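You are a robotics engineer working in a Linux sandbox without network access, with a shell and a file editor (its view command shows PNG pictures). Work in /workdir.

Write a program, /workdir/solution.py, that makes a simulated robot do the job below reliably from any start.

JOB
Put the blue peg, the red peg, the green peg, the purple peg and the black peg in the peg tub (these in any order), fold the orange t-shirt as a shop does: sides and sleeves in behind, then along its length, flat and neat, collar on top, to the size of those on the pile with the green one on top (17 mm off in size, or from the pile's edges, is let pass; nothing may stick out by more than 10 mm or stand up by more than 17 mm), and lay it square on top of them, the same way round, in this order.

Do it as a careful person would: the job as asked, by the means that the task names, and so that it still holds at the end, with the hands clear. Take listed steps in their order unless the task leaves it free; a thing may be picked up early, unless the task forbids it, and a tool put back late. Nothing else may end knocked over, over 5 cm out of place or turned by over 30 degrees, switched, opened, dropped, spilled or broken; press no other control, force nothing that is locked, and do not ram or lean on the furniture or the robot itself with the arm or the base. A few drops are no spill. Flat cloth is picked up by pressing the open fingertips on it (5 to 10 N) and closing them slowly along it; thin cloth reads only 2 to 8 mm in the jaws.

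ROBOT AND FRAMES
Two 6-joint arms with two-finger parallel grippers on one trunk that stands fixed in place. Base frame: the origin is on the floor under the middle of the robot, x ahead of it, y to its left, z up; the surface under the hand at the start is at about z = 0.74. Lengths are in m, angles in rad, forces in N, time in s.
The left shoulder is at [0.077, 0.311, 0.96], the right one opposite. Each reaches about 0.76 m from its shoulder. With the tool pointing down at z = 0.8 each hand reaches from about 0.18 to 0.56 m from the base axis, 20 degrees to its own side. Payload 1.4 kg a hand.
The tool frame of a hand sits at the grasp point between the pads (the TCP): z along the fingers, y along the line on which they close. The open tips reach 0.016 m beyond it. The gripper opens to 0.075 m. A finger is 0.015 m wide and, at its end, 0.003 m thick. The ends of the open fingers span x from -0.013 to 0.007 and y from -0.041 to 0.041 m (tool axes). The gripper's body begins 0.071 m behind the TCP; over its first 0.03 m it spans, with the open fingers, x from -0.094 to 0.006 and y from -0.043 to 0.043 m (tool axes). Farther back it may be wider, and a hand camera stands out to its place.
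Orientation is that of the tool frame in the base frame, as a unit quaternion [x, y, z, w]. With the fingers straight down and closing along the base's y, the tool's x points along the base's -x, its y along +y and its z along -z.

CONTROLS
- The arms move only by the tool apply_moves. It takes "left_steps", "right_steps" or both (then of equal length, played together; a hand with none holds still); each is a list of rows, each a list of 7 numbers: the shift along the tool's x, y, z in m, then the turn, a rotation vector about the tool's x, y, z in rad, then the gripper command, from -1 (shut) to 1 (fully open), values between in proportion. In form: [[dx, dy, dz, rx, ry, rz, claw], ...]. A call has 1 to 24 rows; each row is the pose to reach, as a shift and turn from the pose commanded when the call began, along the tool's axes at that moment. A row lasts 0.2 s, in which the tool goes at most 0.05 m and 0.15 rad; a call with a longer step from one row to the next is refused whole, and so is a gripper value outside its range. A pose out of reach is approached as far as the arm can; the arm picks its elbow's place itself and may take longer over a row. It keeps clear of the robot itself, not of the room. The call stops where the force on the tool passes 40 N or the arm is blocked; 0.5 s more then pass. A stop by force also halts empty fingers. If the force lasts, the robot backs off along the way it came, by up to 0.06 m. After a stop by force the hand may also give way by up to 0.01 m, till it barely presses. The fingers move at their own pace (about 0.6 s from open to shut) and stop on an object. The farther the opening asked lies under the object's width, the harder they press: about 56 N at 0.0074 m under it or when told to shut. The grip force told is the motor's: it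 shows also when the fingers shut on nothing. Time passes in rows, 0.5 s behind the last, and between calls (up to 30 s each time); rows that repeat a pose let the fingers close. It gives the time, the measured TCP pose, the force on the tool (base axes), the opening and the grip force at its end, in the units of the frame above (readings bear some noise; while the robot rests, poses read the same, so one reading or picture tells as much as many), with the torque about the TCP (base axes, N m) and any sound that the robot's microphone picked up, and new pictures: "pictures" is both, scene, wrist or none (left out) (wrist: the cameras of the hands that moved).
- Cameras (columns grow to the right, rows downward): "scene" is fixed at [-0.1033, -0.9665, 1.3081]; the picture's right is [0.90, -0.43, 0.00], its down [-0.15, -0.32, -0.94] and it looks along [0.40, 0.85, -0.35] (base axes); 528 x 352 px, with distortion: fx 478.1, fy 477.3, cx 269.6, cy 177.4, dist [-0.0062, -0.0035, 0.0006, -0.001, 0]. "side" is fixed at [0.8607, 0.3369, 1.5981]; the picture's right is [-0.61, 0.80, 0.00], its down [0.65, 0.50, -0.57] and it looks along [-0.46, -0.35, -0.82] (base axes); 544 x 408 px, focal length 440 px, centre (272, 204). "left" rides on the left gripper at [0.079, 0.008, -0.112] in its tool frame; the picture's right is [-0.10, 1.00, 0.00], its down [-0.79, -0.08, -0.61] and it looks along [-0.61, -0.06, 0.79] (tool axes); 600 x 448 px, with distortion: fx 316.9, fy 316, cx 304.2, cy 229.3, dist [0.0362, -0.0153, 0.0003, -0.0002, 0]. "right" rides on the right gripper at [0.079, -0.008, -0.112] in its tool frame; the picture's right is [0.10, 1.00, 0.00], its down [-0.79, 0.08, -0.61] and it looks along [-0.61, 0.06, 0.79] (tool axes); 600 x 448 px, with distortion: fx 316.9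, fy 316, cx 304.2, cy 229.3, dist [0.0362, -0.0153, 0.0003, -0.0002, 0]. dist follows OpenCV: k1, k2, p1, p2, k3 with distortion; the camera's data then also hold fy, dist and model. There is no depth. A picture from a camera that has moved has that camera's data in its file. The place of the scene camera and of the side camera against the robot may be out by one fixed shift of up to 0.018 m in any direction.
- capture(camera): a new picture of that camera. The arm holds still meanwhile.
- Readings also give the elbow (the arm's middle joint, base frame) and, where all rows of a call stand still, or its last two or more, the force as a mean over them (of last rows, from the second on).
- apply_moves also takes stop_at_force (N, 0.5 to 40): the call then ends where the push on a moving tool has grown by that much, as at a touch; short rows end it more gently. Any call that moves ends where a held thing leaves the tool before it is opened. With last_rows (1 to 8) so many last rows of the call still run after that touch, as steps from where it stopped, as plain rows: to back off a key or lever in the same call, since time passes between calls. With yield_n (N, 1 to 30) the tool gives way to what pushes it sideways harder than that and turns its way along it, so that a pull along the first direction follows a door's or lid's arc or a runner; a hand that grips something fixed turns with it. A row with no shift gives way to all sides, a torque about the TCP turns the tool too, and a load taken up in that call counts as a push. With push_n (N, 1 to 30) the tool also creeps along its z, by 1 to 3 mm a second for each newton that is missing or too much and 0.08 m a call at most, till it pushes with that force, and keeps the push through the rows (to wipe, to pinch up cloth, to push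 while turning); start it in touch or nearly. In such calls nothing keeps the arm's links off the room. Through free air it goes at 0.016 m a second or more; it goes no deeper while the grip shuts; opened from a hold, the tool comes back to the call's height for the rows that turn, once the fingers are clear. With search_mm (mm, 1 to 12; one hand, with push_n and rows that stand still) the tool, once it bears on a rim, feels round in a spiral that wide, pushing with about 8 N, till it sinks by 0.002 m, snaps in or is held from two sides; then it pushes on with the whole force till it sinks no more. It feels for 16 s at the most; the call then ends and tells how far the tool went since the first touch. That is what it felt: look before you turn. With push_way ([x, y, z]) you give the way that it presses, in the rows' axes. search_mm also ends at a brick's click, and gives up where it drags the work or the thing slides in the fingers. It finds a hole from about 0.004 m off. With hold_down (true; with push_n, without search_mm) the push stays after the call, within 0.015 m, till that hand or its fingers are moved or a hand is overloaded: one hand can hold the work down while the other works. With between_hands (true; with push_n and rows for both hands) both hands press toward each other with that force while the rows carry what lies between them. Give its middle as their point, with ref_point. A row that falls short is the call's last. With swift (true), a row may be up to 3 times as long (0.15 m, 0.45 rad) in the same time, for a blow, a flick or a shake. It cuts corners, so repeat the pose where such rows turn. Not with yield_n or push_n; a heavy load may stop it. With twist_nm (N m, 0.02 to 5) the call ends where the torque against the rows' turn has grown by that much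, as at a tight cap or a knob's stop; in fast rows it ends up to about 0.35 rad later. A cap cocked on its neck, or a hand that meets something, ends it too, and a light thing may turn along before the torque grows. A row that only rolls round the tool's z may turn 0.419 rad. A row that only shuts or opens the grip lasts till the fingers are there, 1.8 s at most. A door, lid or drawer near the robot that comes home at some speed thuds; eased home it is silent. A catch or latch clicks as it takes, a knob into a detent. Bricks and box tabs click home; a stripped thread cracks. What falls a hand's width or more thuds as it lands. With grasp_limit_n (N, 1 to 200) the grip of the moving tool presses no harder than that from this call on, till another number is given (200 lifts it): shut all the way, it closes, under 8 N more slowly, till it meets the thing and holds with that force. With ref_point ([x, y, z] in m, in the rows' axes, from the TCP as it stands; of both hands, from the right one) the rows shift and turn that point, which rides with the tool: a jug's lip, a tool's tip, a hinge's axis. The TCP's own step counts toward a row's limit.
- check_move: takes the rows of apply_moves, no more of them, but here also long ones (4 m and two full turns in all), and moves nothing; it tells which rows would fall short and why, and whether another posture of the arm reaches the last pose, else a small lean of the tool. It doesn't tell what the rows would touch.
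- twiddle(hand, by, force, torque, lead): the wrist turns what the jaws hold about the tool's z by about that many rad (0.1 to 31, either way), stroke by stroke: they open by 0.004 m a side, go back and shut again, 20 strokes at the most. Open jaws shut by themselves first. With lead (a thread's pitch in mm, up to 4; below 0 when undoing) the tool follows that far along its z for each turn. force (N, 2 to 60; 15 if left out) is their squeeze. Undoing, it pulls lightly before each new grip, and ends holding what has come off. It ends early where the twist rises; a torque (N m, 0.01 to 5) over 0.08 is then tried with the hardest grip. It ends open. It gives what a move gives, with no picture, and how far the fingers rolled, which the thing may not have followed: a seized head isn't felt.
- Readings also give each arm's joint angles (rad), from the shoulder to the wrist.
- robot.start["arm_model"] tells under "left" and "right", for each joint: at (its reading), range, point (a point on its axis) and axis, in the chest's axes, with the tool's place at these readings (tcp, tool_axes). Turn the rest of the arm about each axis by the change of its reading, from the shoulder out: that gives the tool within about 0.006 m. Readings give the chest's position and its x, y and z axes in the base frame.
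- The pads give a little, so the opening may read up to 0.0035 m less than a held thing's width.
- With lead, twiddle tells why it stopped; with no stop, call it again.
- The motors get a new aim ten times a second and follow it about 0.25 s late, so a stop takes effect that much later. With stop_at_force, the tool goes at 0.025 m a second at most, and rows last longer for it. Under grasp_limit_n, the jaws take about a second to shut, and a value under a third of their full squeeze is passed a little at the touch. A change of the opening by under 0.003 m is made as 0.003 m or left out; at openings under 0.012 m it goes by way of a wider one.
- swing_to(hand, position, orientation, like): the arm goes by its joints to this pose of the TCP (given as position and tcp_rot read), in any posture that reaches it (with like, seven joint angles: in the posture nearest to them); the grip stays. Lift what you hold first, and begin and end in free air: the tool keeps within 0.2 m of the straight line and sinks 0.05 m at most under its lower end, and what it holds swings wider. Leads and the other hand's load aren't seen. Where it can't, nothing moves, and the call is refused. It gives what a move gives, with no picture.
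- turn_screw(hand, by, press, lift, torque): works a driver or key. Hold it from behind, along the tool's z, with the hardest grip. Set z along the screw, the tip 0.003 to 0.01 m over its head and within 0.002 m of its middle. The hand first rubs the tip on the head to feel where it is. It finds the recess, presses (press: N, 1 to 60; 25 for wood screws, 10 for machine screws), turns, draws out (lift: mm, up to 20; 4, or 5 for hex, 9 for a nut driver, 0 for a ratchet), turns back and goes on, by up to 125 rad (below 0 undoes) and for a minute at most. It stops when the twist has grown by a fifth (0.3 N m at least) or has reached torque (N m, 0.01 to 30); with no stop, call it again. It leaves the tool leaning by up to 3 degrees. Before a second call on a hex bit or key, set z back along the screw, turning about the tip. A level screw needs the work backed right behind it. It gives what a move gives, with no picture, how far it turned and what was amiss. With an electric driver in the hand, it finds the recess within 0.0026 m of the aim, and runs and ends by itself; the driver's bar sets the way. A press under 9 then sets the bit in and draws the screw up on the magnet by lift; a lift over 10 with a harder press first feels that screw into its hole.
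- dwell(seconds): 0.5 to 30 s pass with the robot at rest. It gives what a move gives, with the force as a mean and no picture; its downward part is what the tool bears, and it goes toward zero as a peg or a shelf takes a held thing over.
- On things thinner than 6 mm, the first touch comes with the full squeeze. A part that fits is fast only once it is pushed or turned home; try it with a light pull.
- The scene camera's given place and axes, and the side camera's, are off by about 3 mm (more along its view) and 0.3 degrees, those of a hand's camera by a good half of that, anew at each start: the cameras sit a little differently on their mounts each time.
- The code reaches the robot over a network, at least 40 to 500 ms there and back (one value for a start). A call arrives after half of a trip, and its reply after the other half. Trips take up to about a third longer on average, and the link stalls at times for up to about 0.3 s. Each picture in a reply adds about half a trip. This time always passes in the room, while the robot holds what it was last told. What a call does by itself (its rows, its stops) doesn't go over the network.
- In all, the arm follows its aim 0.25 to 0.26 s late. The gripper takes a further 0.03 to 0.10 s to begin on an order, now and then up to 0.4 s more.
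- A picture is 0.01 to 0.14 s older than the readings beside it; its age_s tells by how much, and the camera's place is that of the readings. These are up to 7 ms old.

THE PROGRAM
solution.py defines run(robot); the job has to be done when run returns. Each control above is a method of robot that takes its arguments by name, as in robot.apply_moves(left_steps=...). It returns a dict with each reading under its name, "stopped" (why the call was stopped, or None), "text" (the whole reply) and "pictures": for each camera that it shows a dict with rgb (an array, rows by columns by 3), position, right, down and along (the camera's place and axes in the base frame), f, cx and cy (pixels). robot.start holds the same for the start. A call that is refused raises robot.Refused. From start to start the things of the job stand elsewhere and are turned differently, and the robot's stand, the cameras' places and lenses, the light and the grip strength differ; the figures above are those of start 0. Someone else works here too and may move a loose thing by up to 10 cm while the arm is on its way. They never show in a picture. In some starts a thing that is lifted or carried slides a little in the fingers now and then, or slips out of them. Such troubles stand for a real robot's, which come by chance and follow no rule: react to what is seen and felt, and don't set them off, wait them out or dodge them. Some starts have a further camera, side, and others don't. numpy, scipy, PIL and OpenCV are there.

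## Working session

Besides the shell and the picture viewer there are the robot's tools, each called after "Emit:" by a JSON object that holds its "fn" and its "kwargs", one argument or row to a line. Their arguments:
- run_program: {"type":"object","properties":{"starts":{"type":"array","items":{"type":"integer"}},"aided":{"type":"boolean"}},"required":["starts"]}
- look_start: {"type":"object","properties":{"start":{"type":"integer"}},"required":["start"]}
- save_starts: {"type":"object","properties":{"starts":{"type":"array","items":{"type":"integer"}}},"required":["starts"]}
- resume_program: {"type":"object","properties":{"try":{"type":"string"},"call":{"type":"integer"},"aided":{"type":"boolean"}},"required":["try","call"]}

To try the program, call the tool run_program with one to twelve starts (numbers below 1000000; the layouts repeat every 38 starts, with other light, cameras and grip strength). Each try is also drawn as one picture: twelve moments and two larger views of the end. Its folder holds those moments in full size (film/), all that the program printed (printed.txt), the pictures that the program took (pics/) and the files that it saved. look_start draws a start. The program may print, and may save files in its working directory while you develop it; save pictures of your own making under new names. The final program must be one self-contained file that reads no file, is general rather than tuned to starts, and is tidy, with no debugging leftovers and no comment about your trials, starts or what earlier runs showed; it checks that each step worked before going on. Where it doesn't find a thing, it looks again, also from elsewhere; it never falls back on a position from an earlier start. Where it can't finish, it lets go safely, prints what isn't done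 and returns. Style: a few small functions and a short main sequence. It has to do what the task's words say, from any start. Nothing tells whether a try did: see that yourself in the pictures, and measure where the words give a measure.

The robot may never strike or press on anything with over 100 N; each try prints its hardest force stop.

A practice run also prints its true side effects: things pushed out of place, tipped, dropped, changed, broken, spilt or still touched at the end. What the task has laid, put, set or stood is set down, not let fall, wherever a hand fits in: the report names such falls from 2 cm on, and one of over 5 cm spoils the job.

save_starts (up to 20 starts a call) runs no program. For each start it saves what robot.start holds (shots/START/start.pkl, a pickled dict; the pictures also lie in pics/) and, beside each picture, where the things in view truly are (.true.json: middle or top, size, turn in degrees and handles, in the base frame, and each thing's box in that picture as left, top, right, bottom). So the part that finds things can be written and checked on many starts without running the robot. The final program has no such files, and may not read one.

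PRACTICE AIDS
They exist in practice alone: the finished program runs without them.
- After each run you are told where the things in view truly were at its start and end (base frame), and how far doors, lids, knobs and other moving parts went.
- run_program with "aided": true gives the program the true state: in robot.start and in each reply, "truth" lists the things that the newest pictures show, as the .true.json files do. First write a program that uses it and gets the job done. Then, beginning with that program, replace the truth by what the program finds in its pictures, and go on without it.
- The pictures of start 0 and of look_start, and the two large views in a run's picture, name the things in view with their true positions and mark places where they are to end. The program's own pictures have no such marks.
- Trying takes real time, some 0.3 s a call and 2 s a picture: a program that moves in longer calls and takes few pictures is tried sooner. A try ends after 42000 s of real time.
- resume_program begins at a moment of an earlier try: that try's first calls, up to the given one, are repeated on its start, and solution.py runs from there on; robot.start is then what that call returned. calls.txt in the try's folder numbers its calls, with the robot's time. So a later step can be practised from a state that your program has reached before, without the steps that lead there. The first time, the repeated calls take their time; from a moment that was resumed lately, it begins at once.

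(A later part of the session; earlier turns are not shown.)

View /workdir/dev/a.png

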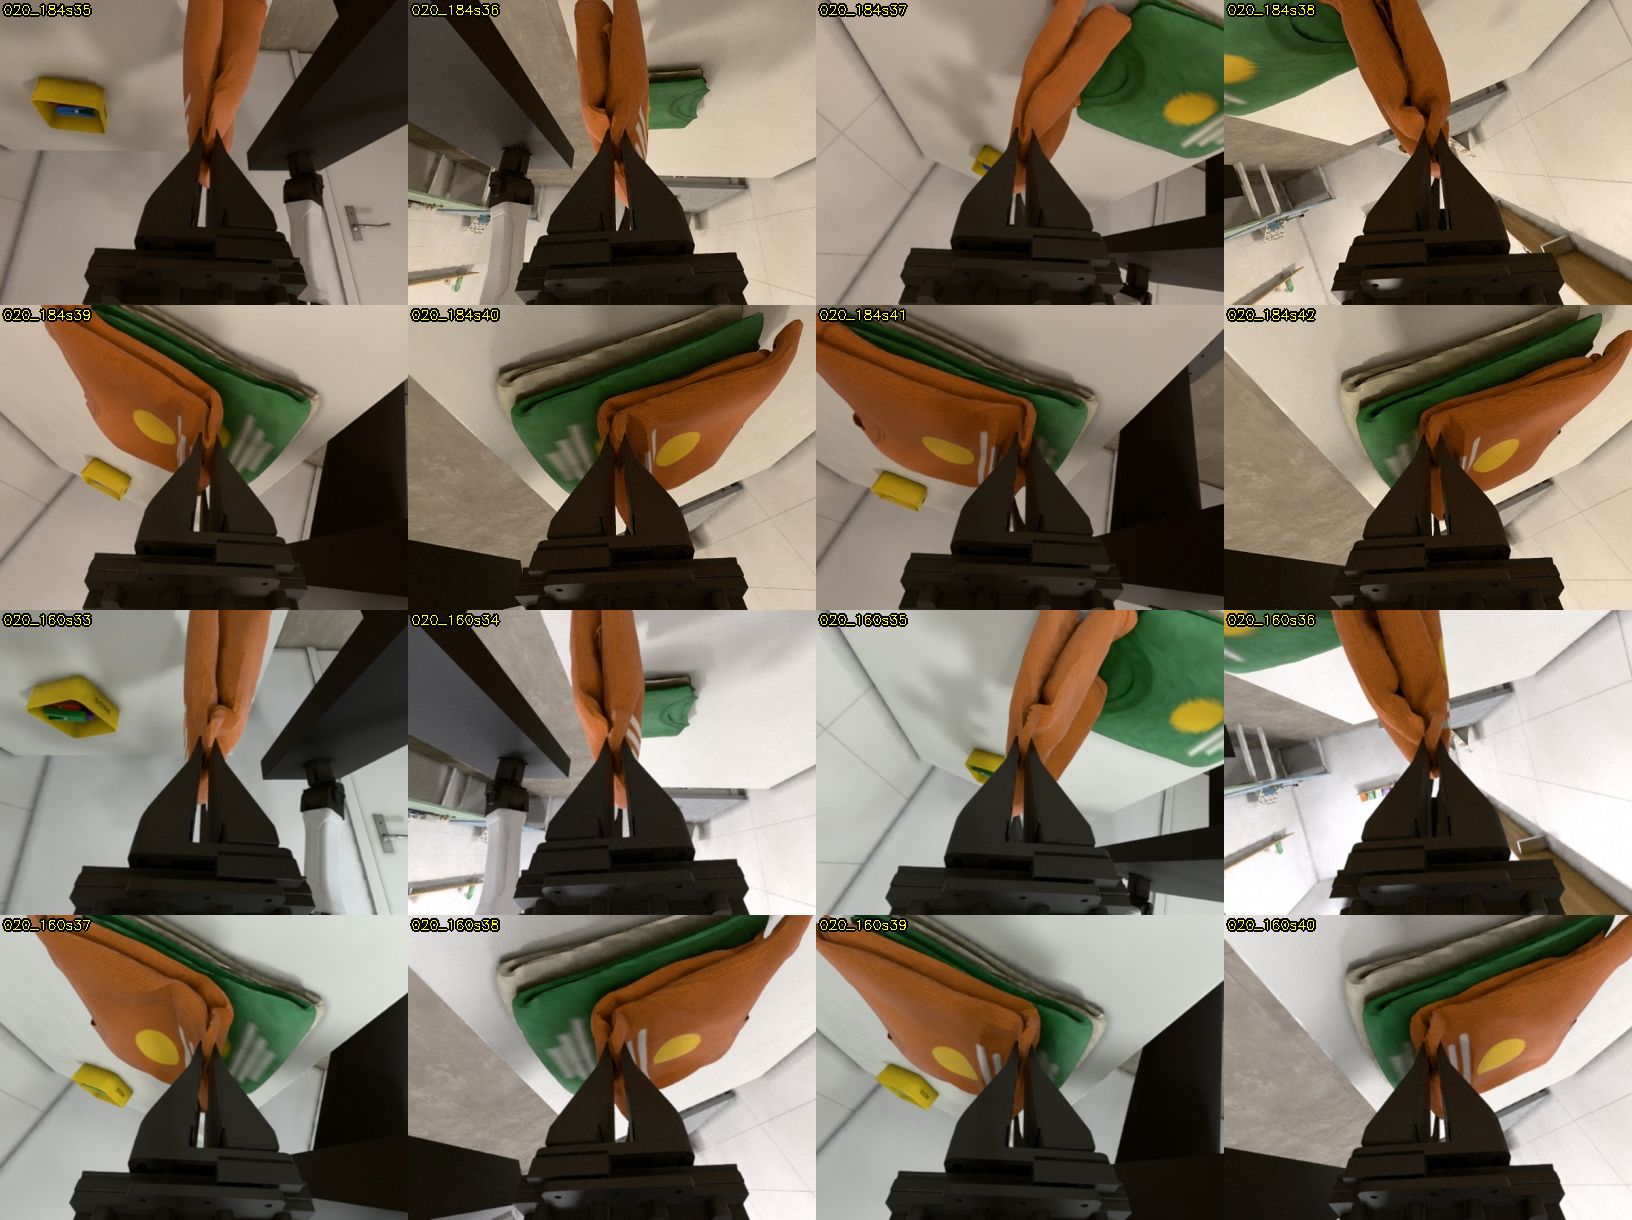

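```bash
cd /workdir; mkdir -p old/020; cp src/* old/020/; wc -l src/*; cat src/a_arm.py
```

```text
  338 src/a_arm.py
  275 src/b_see.py
  602 src/c_cloth.py
  170 src/c_pegs.py
   23 src/d_main.py
 1408 total
from contextlib import suppress
from functools import cached_property
from itertools import product, takewhile

import cv2
import numpy as np
from scipy.optimize import least_squares
from scipy.spatial import cKDTree
from scipy.spatial.transform import Rotation

rad = np.radians
UP = np.array([0.0, 0.0, 1.0])
TABLE = 0.74
TRAVEL = 0.85                                   # fingertips at this height clear everything on the table
OPEN = 0.075
TIP = np.array([-0.003, 0.0, 0.016])            # middle of the fingertips, from the TCP
EYE = np.array([0.082, 0.0, -0.128])            # hand camera, from the fingertips
WRIST = np.array([-0.041, 0.0, -0.1823])        # where the last two axes meet, from the fingertips
HAND = np.array([EYE, [0.045, 0, -0.14], WRIST, [0, 0.055, -0.1], [0, -0.055, -0.1], [-0.08, 0.04, -0.1], [-0.08, -0.04, -0.1]])
BULK = np.array([0.028, 0.015, 0.045, 0.018, 0.018, 0.018, 0.018])     # radii of balls round the hand's points
LINKS = 0.264, 0.2522, 0.0739                   # upper arm, forearm and wrist
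CROOK = 0.2402                                  # the elbow's reading when the arm is straight
JOINTS = [0, 1, 3, 4, 5, 6]                     # the readings that belong to real joints
DEAD_BAND = rad([0.3, 1.25, 1.05, 1.25, 0.75, 1.05])   # how far friction makes each joint trail
STIFFNESS = np.array([80.0, 80.0, 80.0, 10.0, 10.0, 10.0])


class Failed(Exception):
    """A step that cannot be finished."""


# ---------------------------------------------------------------- geometry

def rot(v):
    return cv2.Rodrigues(np.asarray(v, float))[0]


def rotvec(R):
    return Rotation.from_matrix(R).as_rotvec()


def heading(a):
    return np.array([np.cos(a), np.sin(a), 0.0])


def angle(v):
    return np.arctan2(v[1], v[0])


def wrap(a, period=2 * np.pi):
    return (a + period / 2) % period - period / 2


def at(p, z):
    return np.array([p[0], p[1], z])


def blend(R0, R1, share):
    return R0 @ rot(share * rotvec(R0.T @ R1))


def pointing(yaw, tilt=0.0, side=0.0, spin=0.0):
    """Fingers down, closing across the heading yaw. Tilt swings the tips along it, side to its left,
    and spin turns the hand to the left about its fingers."""
    return rot(yaw * UP) @ rot([side, 0, 0]) @ rot([0, -tilt, 0]) @ rot(spin * UP) @ np.diag([-1.0, 1.0, -1.0])


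def placed(pose, points, z=TABLE):
    """Points given in the frame of a pose (x, y, yaw), in the base frame."""
    points = np.asarray(points, float)
    return at(pose, z) + points[..., :1] * heading(pose[2]) + points[..., 1:2] * heading(pose[2] + np.pi / 2)


def local(pose, points):
    """Base points in the frame of a pose: along its heading, and to the left of it."""
    d = np.asarray(points)[..., :2] - np.asarray(pose[:2])
    return np.stack([d @ heading(pose[2])[:2], d @ heading(pose[2] + np.pi / 2)[:2]], -1)


def box_distance(points, pose, size, top):
    """How far points are from a box that stands on the table."""
    beyond = np.c_[np.abs(local(pose, points)) - np.asarray(size) / 2, points[:, 2] - top]
    return np.linalg.norm(np.maximum(beyond, 0), axis=1)


# ---------------------------------------------------------------- arms

class Arm:
    """Kinematics and planning of one arm. Poses are those of the fingertips; planned steps wait in a queue."""

    def __init__(self, start, name, obstacles):
        model, chest = start["arm_model"][name], np.array(start["chest position"])
        self.name, self.side, self.obstacles = name, 1 if name == "left" else -1, obstacles
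        self.home = np.array(model["at"])[JOINTS]
        self.limits = np.array(model["range"])[JOINTS]
        self.limits[2] = 0.3, 2.9
        self.points = np.array(model["point"])[JOINTS] + chest
        self.axes = np.array(model["axis"])[JOINTS]
        self.axes /= np.linalg.norm(self.axes, axis=1, keepdims=True)
        self.tcp = np.array(model["tcp"]) + chest
        self.frame = Rotation.from_matrix(np.array(model["tool_axes"]).T).as_matrix()
        self.errors, self.shift = np.zeros(15), np.zeros(3)
        self.usual = self.solve(at(self.points[0] + [0.36, 0, 0], TABLE), pointing(0))
        self.white = table_colour(start["pictures"][name]["rgb"])
        self.read(start)
        self.sync()
        self.gap = OPEN

    def read(self, reply):
        self.q = np.array(reply[self.name + "_joint angles"])[JOINTS]
        self.opening = reply[self.name + "_opening"]
        self.reading = (np.array(reply[self.name + "_position"]),
                        Rotation.from_quat(reply[self.name + "_tcp_rot"]).as_matrix())

    def sync(self):
        """Plans on from where the arm is."""
        self.command, self.aim, self.wanted = self.reading, self.q, self.q
        self.trail, self.bias, self.queue = np.zeros(6), np.zeros(6), []

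    def correct(self, errors):
        """Takes joint offsets (6), the camera's mount (6) and the fingertips' error in the usual posture (3)."""
        self.errors = errors
        self.shift = self.chain(self.usual)[0] - self.chain(self.usual + errors[:6])[0] + errors[12:]

    def chain(self, q):
        """Fingertip position and orientation as the robot reckons them, and how each joint raises the tips."""
        R, t, points, axes = np.eye(3), np.zeros(3), np.empty((6, 3)), np.empty((6, 3))
        for j in range(6):
            points[j], axes[j] = R @ self.points[j] + t, R @ self.axes[j]
            turn = rot(self.axes[j] * (q[j] - self.home[j]))
            t = t + R @ (self.points[j] - turn @ self.points[j])
            R = R @ turn
        tip = R @ (self.tcp + self.frame @ TIP) + t
        return tip, R @ self.frame, axes[:, 0] * (tip - points)[:, 1] - axes[:, 1] * (tip - points)[:, 0]

    def corrected(self, q):
        tip, R, _ = self.chain(q + self.errors[:6])
        return tip + self.shift, R

    def pose(self):
        return self.corrected(self.q)

    def goal(self):
        return self.corrected(self.aim)

    def bearing(self, p):
        return angle(np.asarray(p)[:2] - self.points[0, :2])

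    def span(self, p):
        return np.linalg.norm(np.asarray(p)[:2] - self.points[0, :2])

    def solve(self, p, R, margin=0.03):
        """Joint angles for a pose, or None if it is out of reach."""
        wrist, (upper, fore, last) = p - self.shift + R @ WRIST, LINKS
        waist = self.bearing(wrist)
        R = rot(-waist * UP) @ R
        pitch, sway = np.arctan2(R[0, 2], R[2, 2]) % (2 * np.pi), -np.arcsin(R[1, 2])
        out = self.span(wrist) - self.span(self.points[1]) - last * np.sin(pitch)
        up = wrist[2] - self.points[1, 2] - last * np.cos(pitch)
        elbow = np.arccos(np.clip((out ** 2 + up ** 2 - upper ** 2 - fore ** 2) / (2 * upper * fore), -1, 1))
        shoulder = np.arctan2(out, up) - np.arctan2(fore * np.sin(elbow), upper + fore * np.cos(elbow))
        roll = angle((rot([0, pitch, 0]) @ rot([sway, 0, 0])).T @ R[:, 0])
        waist, sway, roll = np.sign(self.axes[0, 2]) * np.array([waist, sway, roll])
        q = np.array([waist, shoulder, elbow + CROOK, pitch - shoulder - elbow - CROOK, sway + np.pi / 2, roll]) - self.errors[:6]
        inside = (q > self.limits[:, 0] + margin) & (q < self.limits[:, 1] - margin)
        return q if inside.all() and elbow > 4 * margin else None

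    def clear(self, p, R):
        """Whether the hand's body and camera keep off the table, the trunk and the known things."""
        balls = p + HAND @ R.T
        gaps = [box_distance(balls, *box) for box in self.obstacles.values()]
        return (np.min([balls[:, 2] - TABLE, *gaps], 0) > BULK).all()

    def reaches(self, p, R):
        return self.solve(p, R, margin=0.08) is not None and self.clear(p, R)

    def step(self, p, R, gap=None, press=0.0):
        """Plans one step; at either end of its reach the hand leans as it needs."""
        for lean in rad(sorted(range(30, -31, -2), key=abs)):
            q = self.solve(p, rot(lean * heading(self.bearing(p) - np.pi / 2)) @ R, margin=0.05)
            if q is not None:
                self.aim = q
                return self.stay(1, gap, press)
        raise Failed(f"the place {np.round(p, 2)} is out of the {self.name} arm's reach")

    def stay(self, count=1, gap=None, press=0.0):
        self.gap = self.gap if gap is None else gap
        self.queue += [(self.aim, self.gap, press)] * count
        return self

    def line(self, p, R=None, gap=None, press=0.0, pace=0.03):
        """Plans a straight line from the last planned pose."""
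        p0, R0 = self.goal()
        turn = rotvec(R0.T @ (R0 if R is None else R))
        count = int(max(np.linalg.norm(p - p0) / pace, np.linalg.norm(turn) / 0.11) - 0.01) + 1
        for s in np.arange(1, count + 1) / count:
            self.step(p0 + s * (p - p0), R0 @ rot(s * turn), gap, press)
        return self

    def swing(self, p, R, gap=None, pace=0.04):
        """Plans a way through joint space that neither sags nor comes near the trunk."""
        q0, q1, p0 = self.aim, self.solve(p, R), self.goal()[0]
        if q1 is None:
            return self.step(p, R)
        self.bias = np.zeros(6)
        count = int(max(np.linalg.norm(p - p0), np.abs(q1 - q0).max() * 0.3) / pace) + 1
        for s in np.arange(1, count) / count:
            self.aim = q0 + s * (q1 - q0)
            tip, frame = self.goal()
            tip[2] = max(tip[2], p0[2] + s * (p[2] - p0[2]))
            places = [tip + out * heading(self.bearing(tip)) for out in np.arange(0, 0.15, 0.005)]
            places = [c for c in places if self.clear(c, frame)][:1]
            if places and self.solve(places[0], frame) is not None:
                self.aim = self.solve(places[0], frame)
            self.stay(1, gap)
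        return self.step(p, R, gap)

    def above(self, p, R):
        """A place over p at travelling height, drawn back or out as far as the arm needs."""
        places = [at(p, max(p[2], TRAVEL)) + out * heading(self.bearing(p)) for out in sorted(np.arange(-0.1, 0.1, 0.01), key=abs)]
        return next((c for c in places if self.reaches(c, R)), p)

    def trim(self):
        """Changes the joints' lead so that those that came to rest off their aim go on to it, or back."""
        error, lead = self.aim - self.q, DEAD_BAND * self.trail + self.bias
        pull = self.aim + lead - self.q
        off = np.abs(error) > rad([0.1, 0.15, 0.15, 0.3, 0.3, 0.6])
        lead = np.where(off, np.where(error * pull > 0, lead + error, -0.6 * pull), lead)
        self.trail = np.where(off, np.sign(error), self.trail)
        self.bias = np.clip(lead - DEAD_BAND * self.trail, -rad(2), rad(2))
        return self.stay()

    def order(self, q, gap, press):
        """The TCP command for a step; it leads the joints by their friction and adds the wanted downward push."""
        self.trail = np.clip(self.trail + (q - self.wanted) / rad(0.25), -1, 1)
        self.wanted = q
        lead = DEAD_BAND * self.trail + self.bias - press * self.chain(q)[2] / STIFFNESS
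        tip, R, _ = self.chain(np.clip(q + lead, self.limits[:, 0] + 0.005, self.limits[:, 1] - 0.005))
        return tip - R @ TIP, R, 2 * gap / OPEN - 1


class Rig:
    """Both arms and their cameras."""

    def __init__(self, robot):
        self.robot, self.reply = robot, robot.start
        self.obstacles = {"trunk": ((0, 0, 0), (0.33, 1.02), 0.85), "shoulders": ((0, 0, 0), (0.24, 0.9), 1.05)}
        self.left, self.right = self.arms = [Arm(robot.start, name, self.obstacles) for name in ("left", "right")]

    def read(self, reply):
        self.reply = reply
        for arm in self.arms:
            arm.read(reply)
        return reply

    def rows(self, arms):
        """Empties the arms' queues into rows of commands, one for each arm, that are short enough to play."""
        rows = [[(*arm.command, None) for arm in arms]]
        for i in range(max(len(arm.queue) for arm in arms)):
            pairs = [(last, arm.order(*arm.queue[min(i, len(arm.queue) - 1)])) for arm, last in zip(arms, rows[-1])]
            count = 1 + int(max(max(np.linalg.norm(b[0] - a[0]) / 0.049, np.linalg.norm(rotvec(a[1].T @ b[1])) / 0.148)
                                for a, b in pairs))
            for s in np.arange(1, count + 1) / count:
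                rows.append([(a[0] + s * (b[0] - a[0]), blend(a[1], b[1], s), b[2]) for a, b in pairs])
        for arm in arms:
            arm.queue = []
        return rows[1:]

    def play(self):
        """Plays what is planned for both arms together; tells whether it ran to its end."""
        arms = [arm for arm in self.arms if arm.queue]
        rows = self.rows(arms) if arms else []
        while rows:
            part, rows, call = rows[:24], rows[24:], {}
            for k, arm in enumerate(arms):
                p0, R0 = arm.command
                call[arm.name + "_steps"] = [[*(R0.T @ (p - p0)).tolist(), *rotvec(R0.T @ R).tolist(), float(claw)]
                                             for p, R, claw in (row[k] for row in part)]
                arm.command = part[-1][k][:2]
            reply = self.read(self.robot.apply_moves(**call))
            astray = any(np.linalg.norm(arm.reading[0] - arm.command[0]) > 0.07 for arm in arms)
            if reply["stopped"] or "out of reach" in reply["text"] or astray:
                self.anchor(self.arms if reply["stopped"] else arms)
                return False
        return True

    def anchor(self, arms):
        """After a move that fell short, makes the pose that was reached the commanded one."""
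        reply = self.reply
        for arm in arms:
            arm.sync()
        for arm in arms:
            with suppress(self.robot.Refused):
                self.read(self.robot.swing_to(hand=arm.name, position=reply[arm.name + "_position"],
                                              orientation=reply[arm.name + "_tcp_rot"], like=reply[arm.name + "_joint angles"]))

    def settle(self, *arms, within=0.002):
        """Plays the plan and works off what friction has left of the way, with the hands in free air."""
        done = self.play()
        for _ in range(3):
            for arm in arms:
                if done and np.linalg.norm(arm.pose()[0] - arm.goal()[0]) > within:
                    arm.trim()
            done = done and self.play()
        return done

    def go(self, arm, p, R, gap=None):
        """Takes the hand to a pose by a way that clears the things on the table."""
        for _ in range(2):
            if arm.goal()[0][2] < TRAVEL - 0.01:
                arm.line(arm.above(*arm.goal()), pace=0.04)
            arm.swing(arm.above(p, R), R, gap)
            if p[2] < TRAVEL:
                arm.line(p)
            if not self.play() or np.abs(arm.q - arm.aim).max() < rad(4):
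                return
            note(self, "ASTRAY", np.degrees(arm.q - arm.aim))
            self.anchor([arm])

    def park(self, arm):
        place = np.array([0.28, 0.3 if arm is self.left else -0.42, 1.0])
        if np.linalg.norm(arm.goal()[0] - place) > 0.01:
            self.go(arm, place, pointing(0, rad(5)), OPEN)

    def look(self, arm):
        return Picture(self.robot.capture(camera=arm.name)["pictures"][arm.name], arm)

    def overlook(self, arm, target, height, yaw, gap=None):
        """A picture of a place from as straight above as the arm can, the picture's down about along yaw."""
        out = arm.bearing(target)
        ways = product(np.arange(-0.2, 0.5, 0.025), (0, 0.3, 0.6), height * np.array([1, 0.94, 0.88, 0.8]))
        for back, share, high in sorted(ways, key=lambda w: abs(w[0]) + 0.2 * w[1] - 2.5 * w[2]):
            R = rot(-np.arctan2(back, high) * heading(out + np.pi / 2)) @ pointing(yaw + share * wrap(out - yaw), rad(-22))
            p = at(target, TABLE + high) - back * heading(out) - R @ EYE
            if arm.reaches(p, R):
                self.go(arm, p, R, gap)
                break
        return self.look(arm)
```

```bash
cd /workdir; cat src/b_see.py
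```

```text
# ---------------------------------------------------------------- seeing

def table_colour(rgb, known=None):
    """The colour of the bright plain surfaces in a picture, or the known one if it shows few of them."""
    pixels = rgb[::3, ::3].reshape(-1, 3).astype(np.float32) + 1
    plain = pixels[(pixels.min(1) > 0.66 * pixels.max(1)) & (pixels.mean(1) > (60 if known is None else 0.6 * known.mean()))]
    if known is not None and len(plain) < 0.1 * len(pixels):
        return known
    return np.median(plain[plain.sum(1) > 0.85 * np.percentile(plain.sum(1), 90)], 0)


class Picture:
    """A picture of a hand camera. Its place follows the arm's calibration."""

    def __init__(self, data, arm):
        self.arm, self.q = arm, arm.q
        self.colour = cv2.GaussianBlur(data["rgb"].astype(np.float32), (0, 0), 0.8) / table_colour(data["rgb"], arm.white)
        self.K = np.array([[data["f"], 0, data["cx"]], [0, data.get("fy", data["f"]), data["cy"]], [0, 0, 1.0]])
        self.dist = np.array(data.get("dist", np.zeros(5)), float)
        tip, R = arm.chain(self.q)[:2]
        self.mount = R.T @ (data["position"] - tip), R.T @ np.array([data["right"], data["down"], data["along"]]).T

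    def place(self):
        tip, R = self.arm.corrected(self.q)[:2]
        return tip + R @ (self.mount[0] + self.arm.errors[6:9]), R @ rot(self.arm.errors[9:12]) @ self.mount[1]

    def rays(self, pixels):
        if not len(pixels):
            return np.zeros((0, 3))
        flat = cv2.undistortPoints(np.asarray(pixels, float).reshape(-1, 1, 2), self.K, self.dist)[:, 0]
        rays = np.c_[flat, np.ones(len(flat))]
        return rays / np.linalg.norm(rays, axis=1, keepdims=True)

    def ground(self, pixels, z):
        """Where the pixels' rays meet the height z."""
        c, R = self.place()
        d = self.rays(pixels) @ R.T
        return c + d * ((z - c[2]) / np.minimum(d[:, 2], -1e-3))[:, None]

    def sample(self, image, points):
        """An image's values at a grid of base points; NaN where these are not seen."""
        c, R = self.place()
        seen = (points - c) @ R
        flat = seen[..., :2] / np.maximum(seen[..., 2:], 1e-4)
        r2 = np.minimum((flat ** 2).sum(-1, keepdims=True), 3)
        xy = flat * (1 + self.dist[0] * r2 + self.dist[1] * r2 ** 2) * self.K.diagonal()[:2] + self.K[:2, 2]
        xy = np.clip(xy, -9, 2000).astype(np.float32)
        return cv2.remap(np.where(self.hidden, np.nan, image).astype(np.float32), xy[..., 0], xy[..., 1],
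                         cv2.INTER_LINEAR, borderValue=np.nan)

    @cached_property
    def dark(self):
        _, saturation, value = self.hsv
        return (value < 0.2) | ((value < 0.38) & (saturation < 0.45))

    @cached_property
    def hidden(self):
        """The robot's own dark parts, with what they mirror between them, and the picture's border."""
        labels = cv2.connectedComponents(self.dark.astype(np.uint8))[1]
        own = np.isin(labels, labels[-1][labels[-1] > 0]).astype(np.uint8)
        own = cv2.morphologyEx(own, cv2.MORPH_CLOSE, np.ones((1, 85)))
        own[[0, -1]] = own[:, [0, -1]] = 1
        return cv2.dilate(own, np.ones((7, 7))) > 0

    @cached_property
    def hsv(self):
        return np.moveaxis(cv2.cvtColor(self.colour, cv2.COLOR_RGB2HSV), -1, 0)

    def mask(self, name):
        hue, saturation, value = self.hsv
        if name == "black":
            found = self.dark & (saturation < 0.6) & ~self.hidden
        else:
            middle, reach, least = HUES[name]
            found = (np.abs(wrap(hue - middle, 360)) < reach) & (saturation > least) & (saturation * value > 0.09)
        return cv2.morphologyEx(found.astype(np.uint8), cv2.MORPH_OPEN, np.ones((3, 3)))

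    def blobs(self, name, least=100):
        """For each patch of a colour, the pixels of its outline that are seen steeply and not hidden."""
        found, across = [], np.arange(-4, 5.01, 0.5)
        for c in cv2.findContours(self.mask(name), cv2.RETR_EXTERNAL, cv2.CHAIN_APPROX_NONE)[0]:
            if cv2.contourArea(c) < least:
                continue
            t = (np.roll(c, -3, 0) - np.roll(c, 3, 0))[:, 0]
            keep = ~self.hidden[c[:, 0, 1], c[:, 0, 0]] & t.any(1)
            keep &= (self.rays(c[:, 0]) @ self.place()[1].T)[:, 2] < -0.4
            if keep.sum() < 12:
                continue
            c, n = c[keep, 0], (np.c_[-t[:, 1], t[:, 0]] / np.linalg.norm(t + 1e-6, axis=1, keepdims=True))[keep]
            xy = (c[:, None] + n[:, None] * across[:, None]).astype(np.float32)
            v = cv2.remap(self.colour, xy[..., 0], xy[..., 1], cv2.INTER_LINEAR, borderMode=cv2.BORDER_REPLICATE)
            if name != "black":
                v = v - v.mean(2, keepdims=True)
            step = v[:, :1] - v[:, -1:]
            share = np.clip(((v - v[:, -1:]) * step).sum(2) / ((step ** 2).sum(2) + 1e-6), 0, 1)
            found.append(c + n * (across[0] - 0.25 + 0.5 * share.sum(1, keepdims=True)))
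        return found

    @cached_property
    def cloth(self):
        """The outline of the orange shirt, as pixels."""
        return np.vstack([np.zeros((0, 2))] + self.blobs("orange", 1500))


HUES = {"orange": (23, 11, 0.5), "yellow": (52, 14, 0.5), "green": (135, 45, 0.2),
        "red": (355, 14, 0.5), "blue": (215, 28, 0.4), "purple": (280, 32, 0.3)}


CORNERS = np.array([[0.5, 0.5], [0.5, -0.5], [-0.5, -0.5], [-0.5, 0.5]])
PEG, TUB, RIM = np.array([0.076, 0.022]), np.array([0.123, 0.123]), TABLE + 0.06


def hull(pixels):
    """Those of an outline's pixels that lie on its convex hull."""
    return pixels[nearest_side(pixels, cv2.convexHull(pixels.astype(np.float32))[:, 0])[1] < 1.5]


def fit_box(pic, pixels, heights, size=None):
    """Pose (x, y, yaw along its length) and size of a box that fills an outline between some heights."""
    layers = np.array([pic.ground(pixels, z)[:, :2] for z in heights])
    (x, y), sides, turn = cv2.minAreaRect((layers.mean(0) * 1000).astype(np.float32))
    guess = np.array([x / 1000, y / 1000, rad(turn + 90 * (sides[0] < sides[1])), max(sides) / 1000, min(sides) / 1000])

    def misfit(v):
        return (np.abs(local(v, layers)) - (v[3:] if size is None else np.array(size)) / 2).max(2).min(0)

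    best = guess
    for scale in (0.006, 0.0015):
        best = least_squares(lambda v: np.r_[misfit(v), (v - guess) * [0.05, 0.05, 0, 0.05, 0.05]], best, loss="cauchy", f_scale=scale,
                             x_scale=[1, 1, 10, 1, 1]).x
    return best[:3], best[3:], np.median(np.abs(misfit(best)))


# The shirt's outline as it lies open: distance from the hem, and from the middle line.
HALF = np.array([[0.0, 0.166], [0.267, 0.166], [0.2505, 0.2045], [0.3444, 0.2615], [0.4028, 0.1653],
                 [0.4424, 0.0674], [0.4536, 0.0543], [0.4428, 0.0311], [0.439, 0.0]])
OUTLINE = np.vstack([HALF, HALF[-2::-1] * [1, -1]])
CLOTH = TABLE + 0.002


def match_shirt(pics):
    """The rough pose (middle of the hem, heading to the collar) of the open shirt, and how well it fits."""
    cell = 0.005
    grid = np.stack(np.meshgrid(np.arange(-0.1, 1.2, cell), np.arange(-1.0, 0.6, cell), [CLOTH], indexing="ij"), -1)[:, :, 0]
    seen = np.sign(np.nansum([p.sample(2.0 * p.mask("orange") - 1, grid) for p in pics], 0)).astype(np.float32)
    best = 0, None
    for yaw in rad(np.arange(-40, 41, 4)):
        inside = np.zeros((160, 160), np.uint8)
        cv2.fillPoly(inside, [np.int32(placed((0.2, 0.4, yaw), OUTLINE)[:, 1::-1] / cell)], 1)
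        template = 2.0 * inside - cv2.dilate(inside, np.ones((17, 17)))
        _, score, _, (col, row) = cv2.minMaxLoc(cv2.matchTemplate(seen, template.astype(np.float32), cv2.TM_CCORR))
        if score / np.abs(template).sum() > best[0]:
            best = score / np.abs(template).sum(), np.r_[grid[row, col, :2] + [0.2, 0.4], yaw]
    return best[::-1]


def nearest_side(points, polygon):
    """For each point, the index of the nearest side of a polygon and the distance to it."""
    d = np.roll(polygon, -1, 0) - polygon
    t = np.clip(((points[:, None] - polygon) * d).sum(2) / (d * d).sum(1), 0, 1)
    gap = np.linalg.norm(points[:, None] - polygon - t[..., None] * d, axis=2)
    return gap.argmin(1), gap.min(1)


def calibrate(arm, pics, shirt):
    """Fits an arm's errors and the open shirt's pose to the outlines in that arm's pictures."""
    spread = np.r_[rad([1.0, 0.8, 1.3, 2.5, 2.0, 2.5]), [0.002] * 3, rad([0.3] * 3), [0.003] * 3]

    def misfit(x, views):
        arm.correct(x[3:])
        corners, out = placed(x[:3], OUTLINE, CLOTH), []
        for pic, rays, sides in views:
            c, R = pic.place()
            n = np.cross(corners - c, np.roll(corners, -1, 0) - c)
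            out.append(pic.K[0, 0] * ((n / np.linalg.norm(n, axis=1, keepdims=True))[sides] * (rays @ R.T)).sum(1))
        return np.concatenate(out)

    def cost(x, views, scale):
        e = misfit(x, views)
        return np.r_[0.3 * e / (1 + (e / scale) ** 2) ** 0.3, (x[:3] - shirt) / 0.1, x[3:] / spread]

    x = np.r_[shirt, arm.errors]
    for scale in (20, 8, 3, 1.5, 1.5):
        views = []
        for pic in pics:
            points = local(x[:3], pic.ground(pic.cloth[::6], CLOTH))
            sides, gap = nearest_side(points, OUTLINE)
            views.append((pic, pic.rays(pic.cloth[::6][gap < 0.06]), sides[gap < 0.06]))
        if sum(len(v[1]) for v in views) < 30:
            raise Failed("too little of the shirt is seen")
        x = least_squares(cost, x, args=(views, scale), x_scale=0.01, max_nfev=6).x
    return x[:3], np.median(np.abs(misfit(x, views)))


def align(known, points, pose, step=0.04):
    """The pose near a guess at which a known part of the shirt's outline lies on the seen points."""
    if min(len(known), len(points)) < 30:
        raise Failed("too little of the shirt is seen")
    tree, middle = cKDTree(points[:, :2]), known.mean(0)
    known, best = known[::len(known) // 200 + 1] - middle, np.r_[placed(pose, middle)[:2], pose[2]]
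    moves = np.array(list(product((0, -1, 1, -2, 2), repeat=3))) * [1, 1, 2.5]
    while step > 0.0005:
        best = min(best + step * moves, key=lambda x: np.minimum(tree.query(placed(x, known)[:, :2])[0], step + 0.006).mean())
        step /= 2
    return np.r_[placed(best, -middle)[:2], best[2]]


def merged(first, second, pose):
    """Two views of one outline near a pose, each moved half way to the other."""
    other = align(local(pose, second), first, pose, 0.005)
    return placed((pose + other) / 2, np.vstack([local(other, first), local(pose, second)]))


def frame_round(points, yaw):
    """The pose of the box with a given heading that encloses an outline, and the box's size."""
    low, high = np.percentile(local((0, 0, yaw), points), [1, 99], axis=0)
    return np.r_[placed((0, 0, yaw), (low + high) / 2)[:2], yaw], high - low


def median(values):
    if len(values) < 3:
        raise Failed("an edge of the shirt is not where it should be")
    return np.median(values)


def edge_at(outline, u, side):
    """How far from the middle line an outline lies on one side, about u along it."""
    v = side * outline[np.abs(outline[:, 0] - u) < 0.025, 1]
    return median(v[v > 0.04])


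def table_edge(pic, shirt):
    """The x up to which the table is seen to go on in front of the hem."""
    x = shirt[0] - np.arange(0.015, 0.2, 0.002)
    grid = np.stack(np.meshgrid(x, shirt[1] + np.arange(-0.08, 0.08, 0.005), [TABLE]), -1)[:, :, 0]
    light = np.nan_to_num(pic.sample(pic.colour.mean(2), grid))
    ends = np.abs(light[:, 4:] - light[:, :-4]) > 0.07 * light[:, :-4]
    ends[:, -1] = True
    return np.median(x[ends.argmax(1)[light[:, 0] > 0]]) if light[:, 0].any() else x[0]


def see_pile(pic):
    """Pose (middle, heading to the collar) of the green shirt, or None; its print lies away from the collar."""
    for pixels in sorted(pic.blobs("green", 1500), key=len, reverse=True):
        pose, size, error = fit_box(pic, pixels, TABLE + np.array([0.028, 0.036]))
        spots = np.stack(np.meshgrid(np.linspace(-0.4, 0.4, 60) * size[0], np.linspace(-0.35, 0.35, 30) * size[1]), -1)
        printed = pic.sample(pic.colour[..., 0] > 0.6, placed(pose, spots, TABLE + 0.04)) > 0.5
        if np.abs(size - [0.207, 0.176]).max() < 0.022 and error < 0.004 and printed.any():
            return frame_round(pic.ground(pixels, TABLE + 0.032), wrap(pose[2] + np.pi * (spots[printed, 0].mean() > 0)))[0]
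    return None


def see_peg(pic, colour):
    """Pose (middle, heading along it) of a peg that lies on the table, or None."""
    found = []
    for pixels in pic.blobs(colour, 120):
        if np.ptp(pic.ground(pixels, TABLE), axis=0).max() < 0.13:
            pose, size, error = fit_box(pic, hull(pixels), TABLE + np.array([0.002, 0.008, 0.015]))
            around = pic.sample(pic.hsv[2], placed(pose, CORNERS[None] * (PEG + 0.03)))
            if (np.abs(size - PEG) < [0.016, 0.011]).all() and pose[0] > 0.13 and (around > 0.4).sum() > 1 + (colour == "black"):
                found.append((np.abs(size - PEG).sum() + error, pose))
    return min(found, key=lambda f: f[0])[1] if found else None


def see_tub(pic):
    """Pose of the yellow tub, or None."""
    patches = [b for b in pic.blobs("yellow", 300) if np.ptp(pic.ground(b, RIM), axis=0).max() > 0.04]
    if patches:
        pixels = np.vstack(patches)[::2]
        pose, _, error = fit_box(pic, pixels, np.linspace(TABLE + 0.004, RIM, 7), TUB)
        if error < 0.003 and np.ptp(local(pose, pic.ground(pixels, RIM)), axis=0).min() > 0.09:
            return pose
    return None
```

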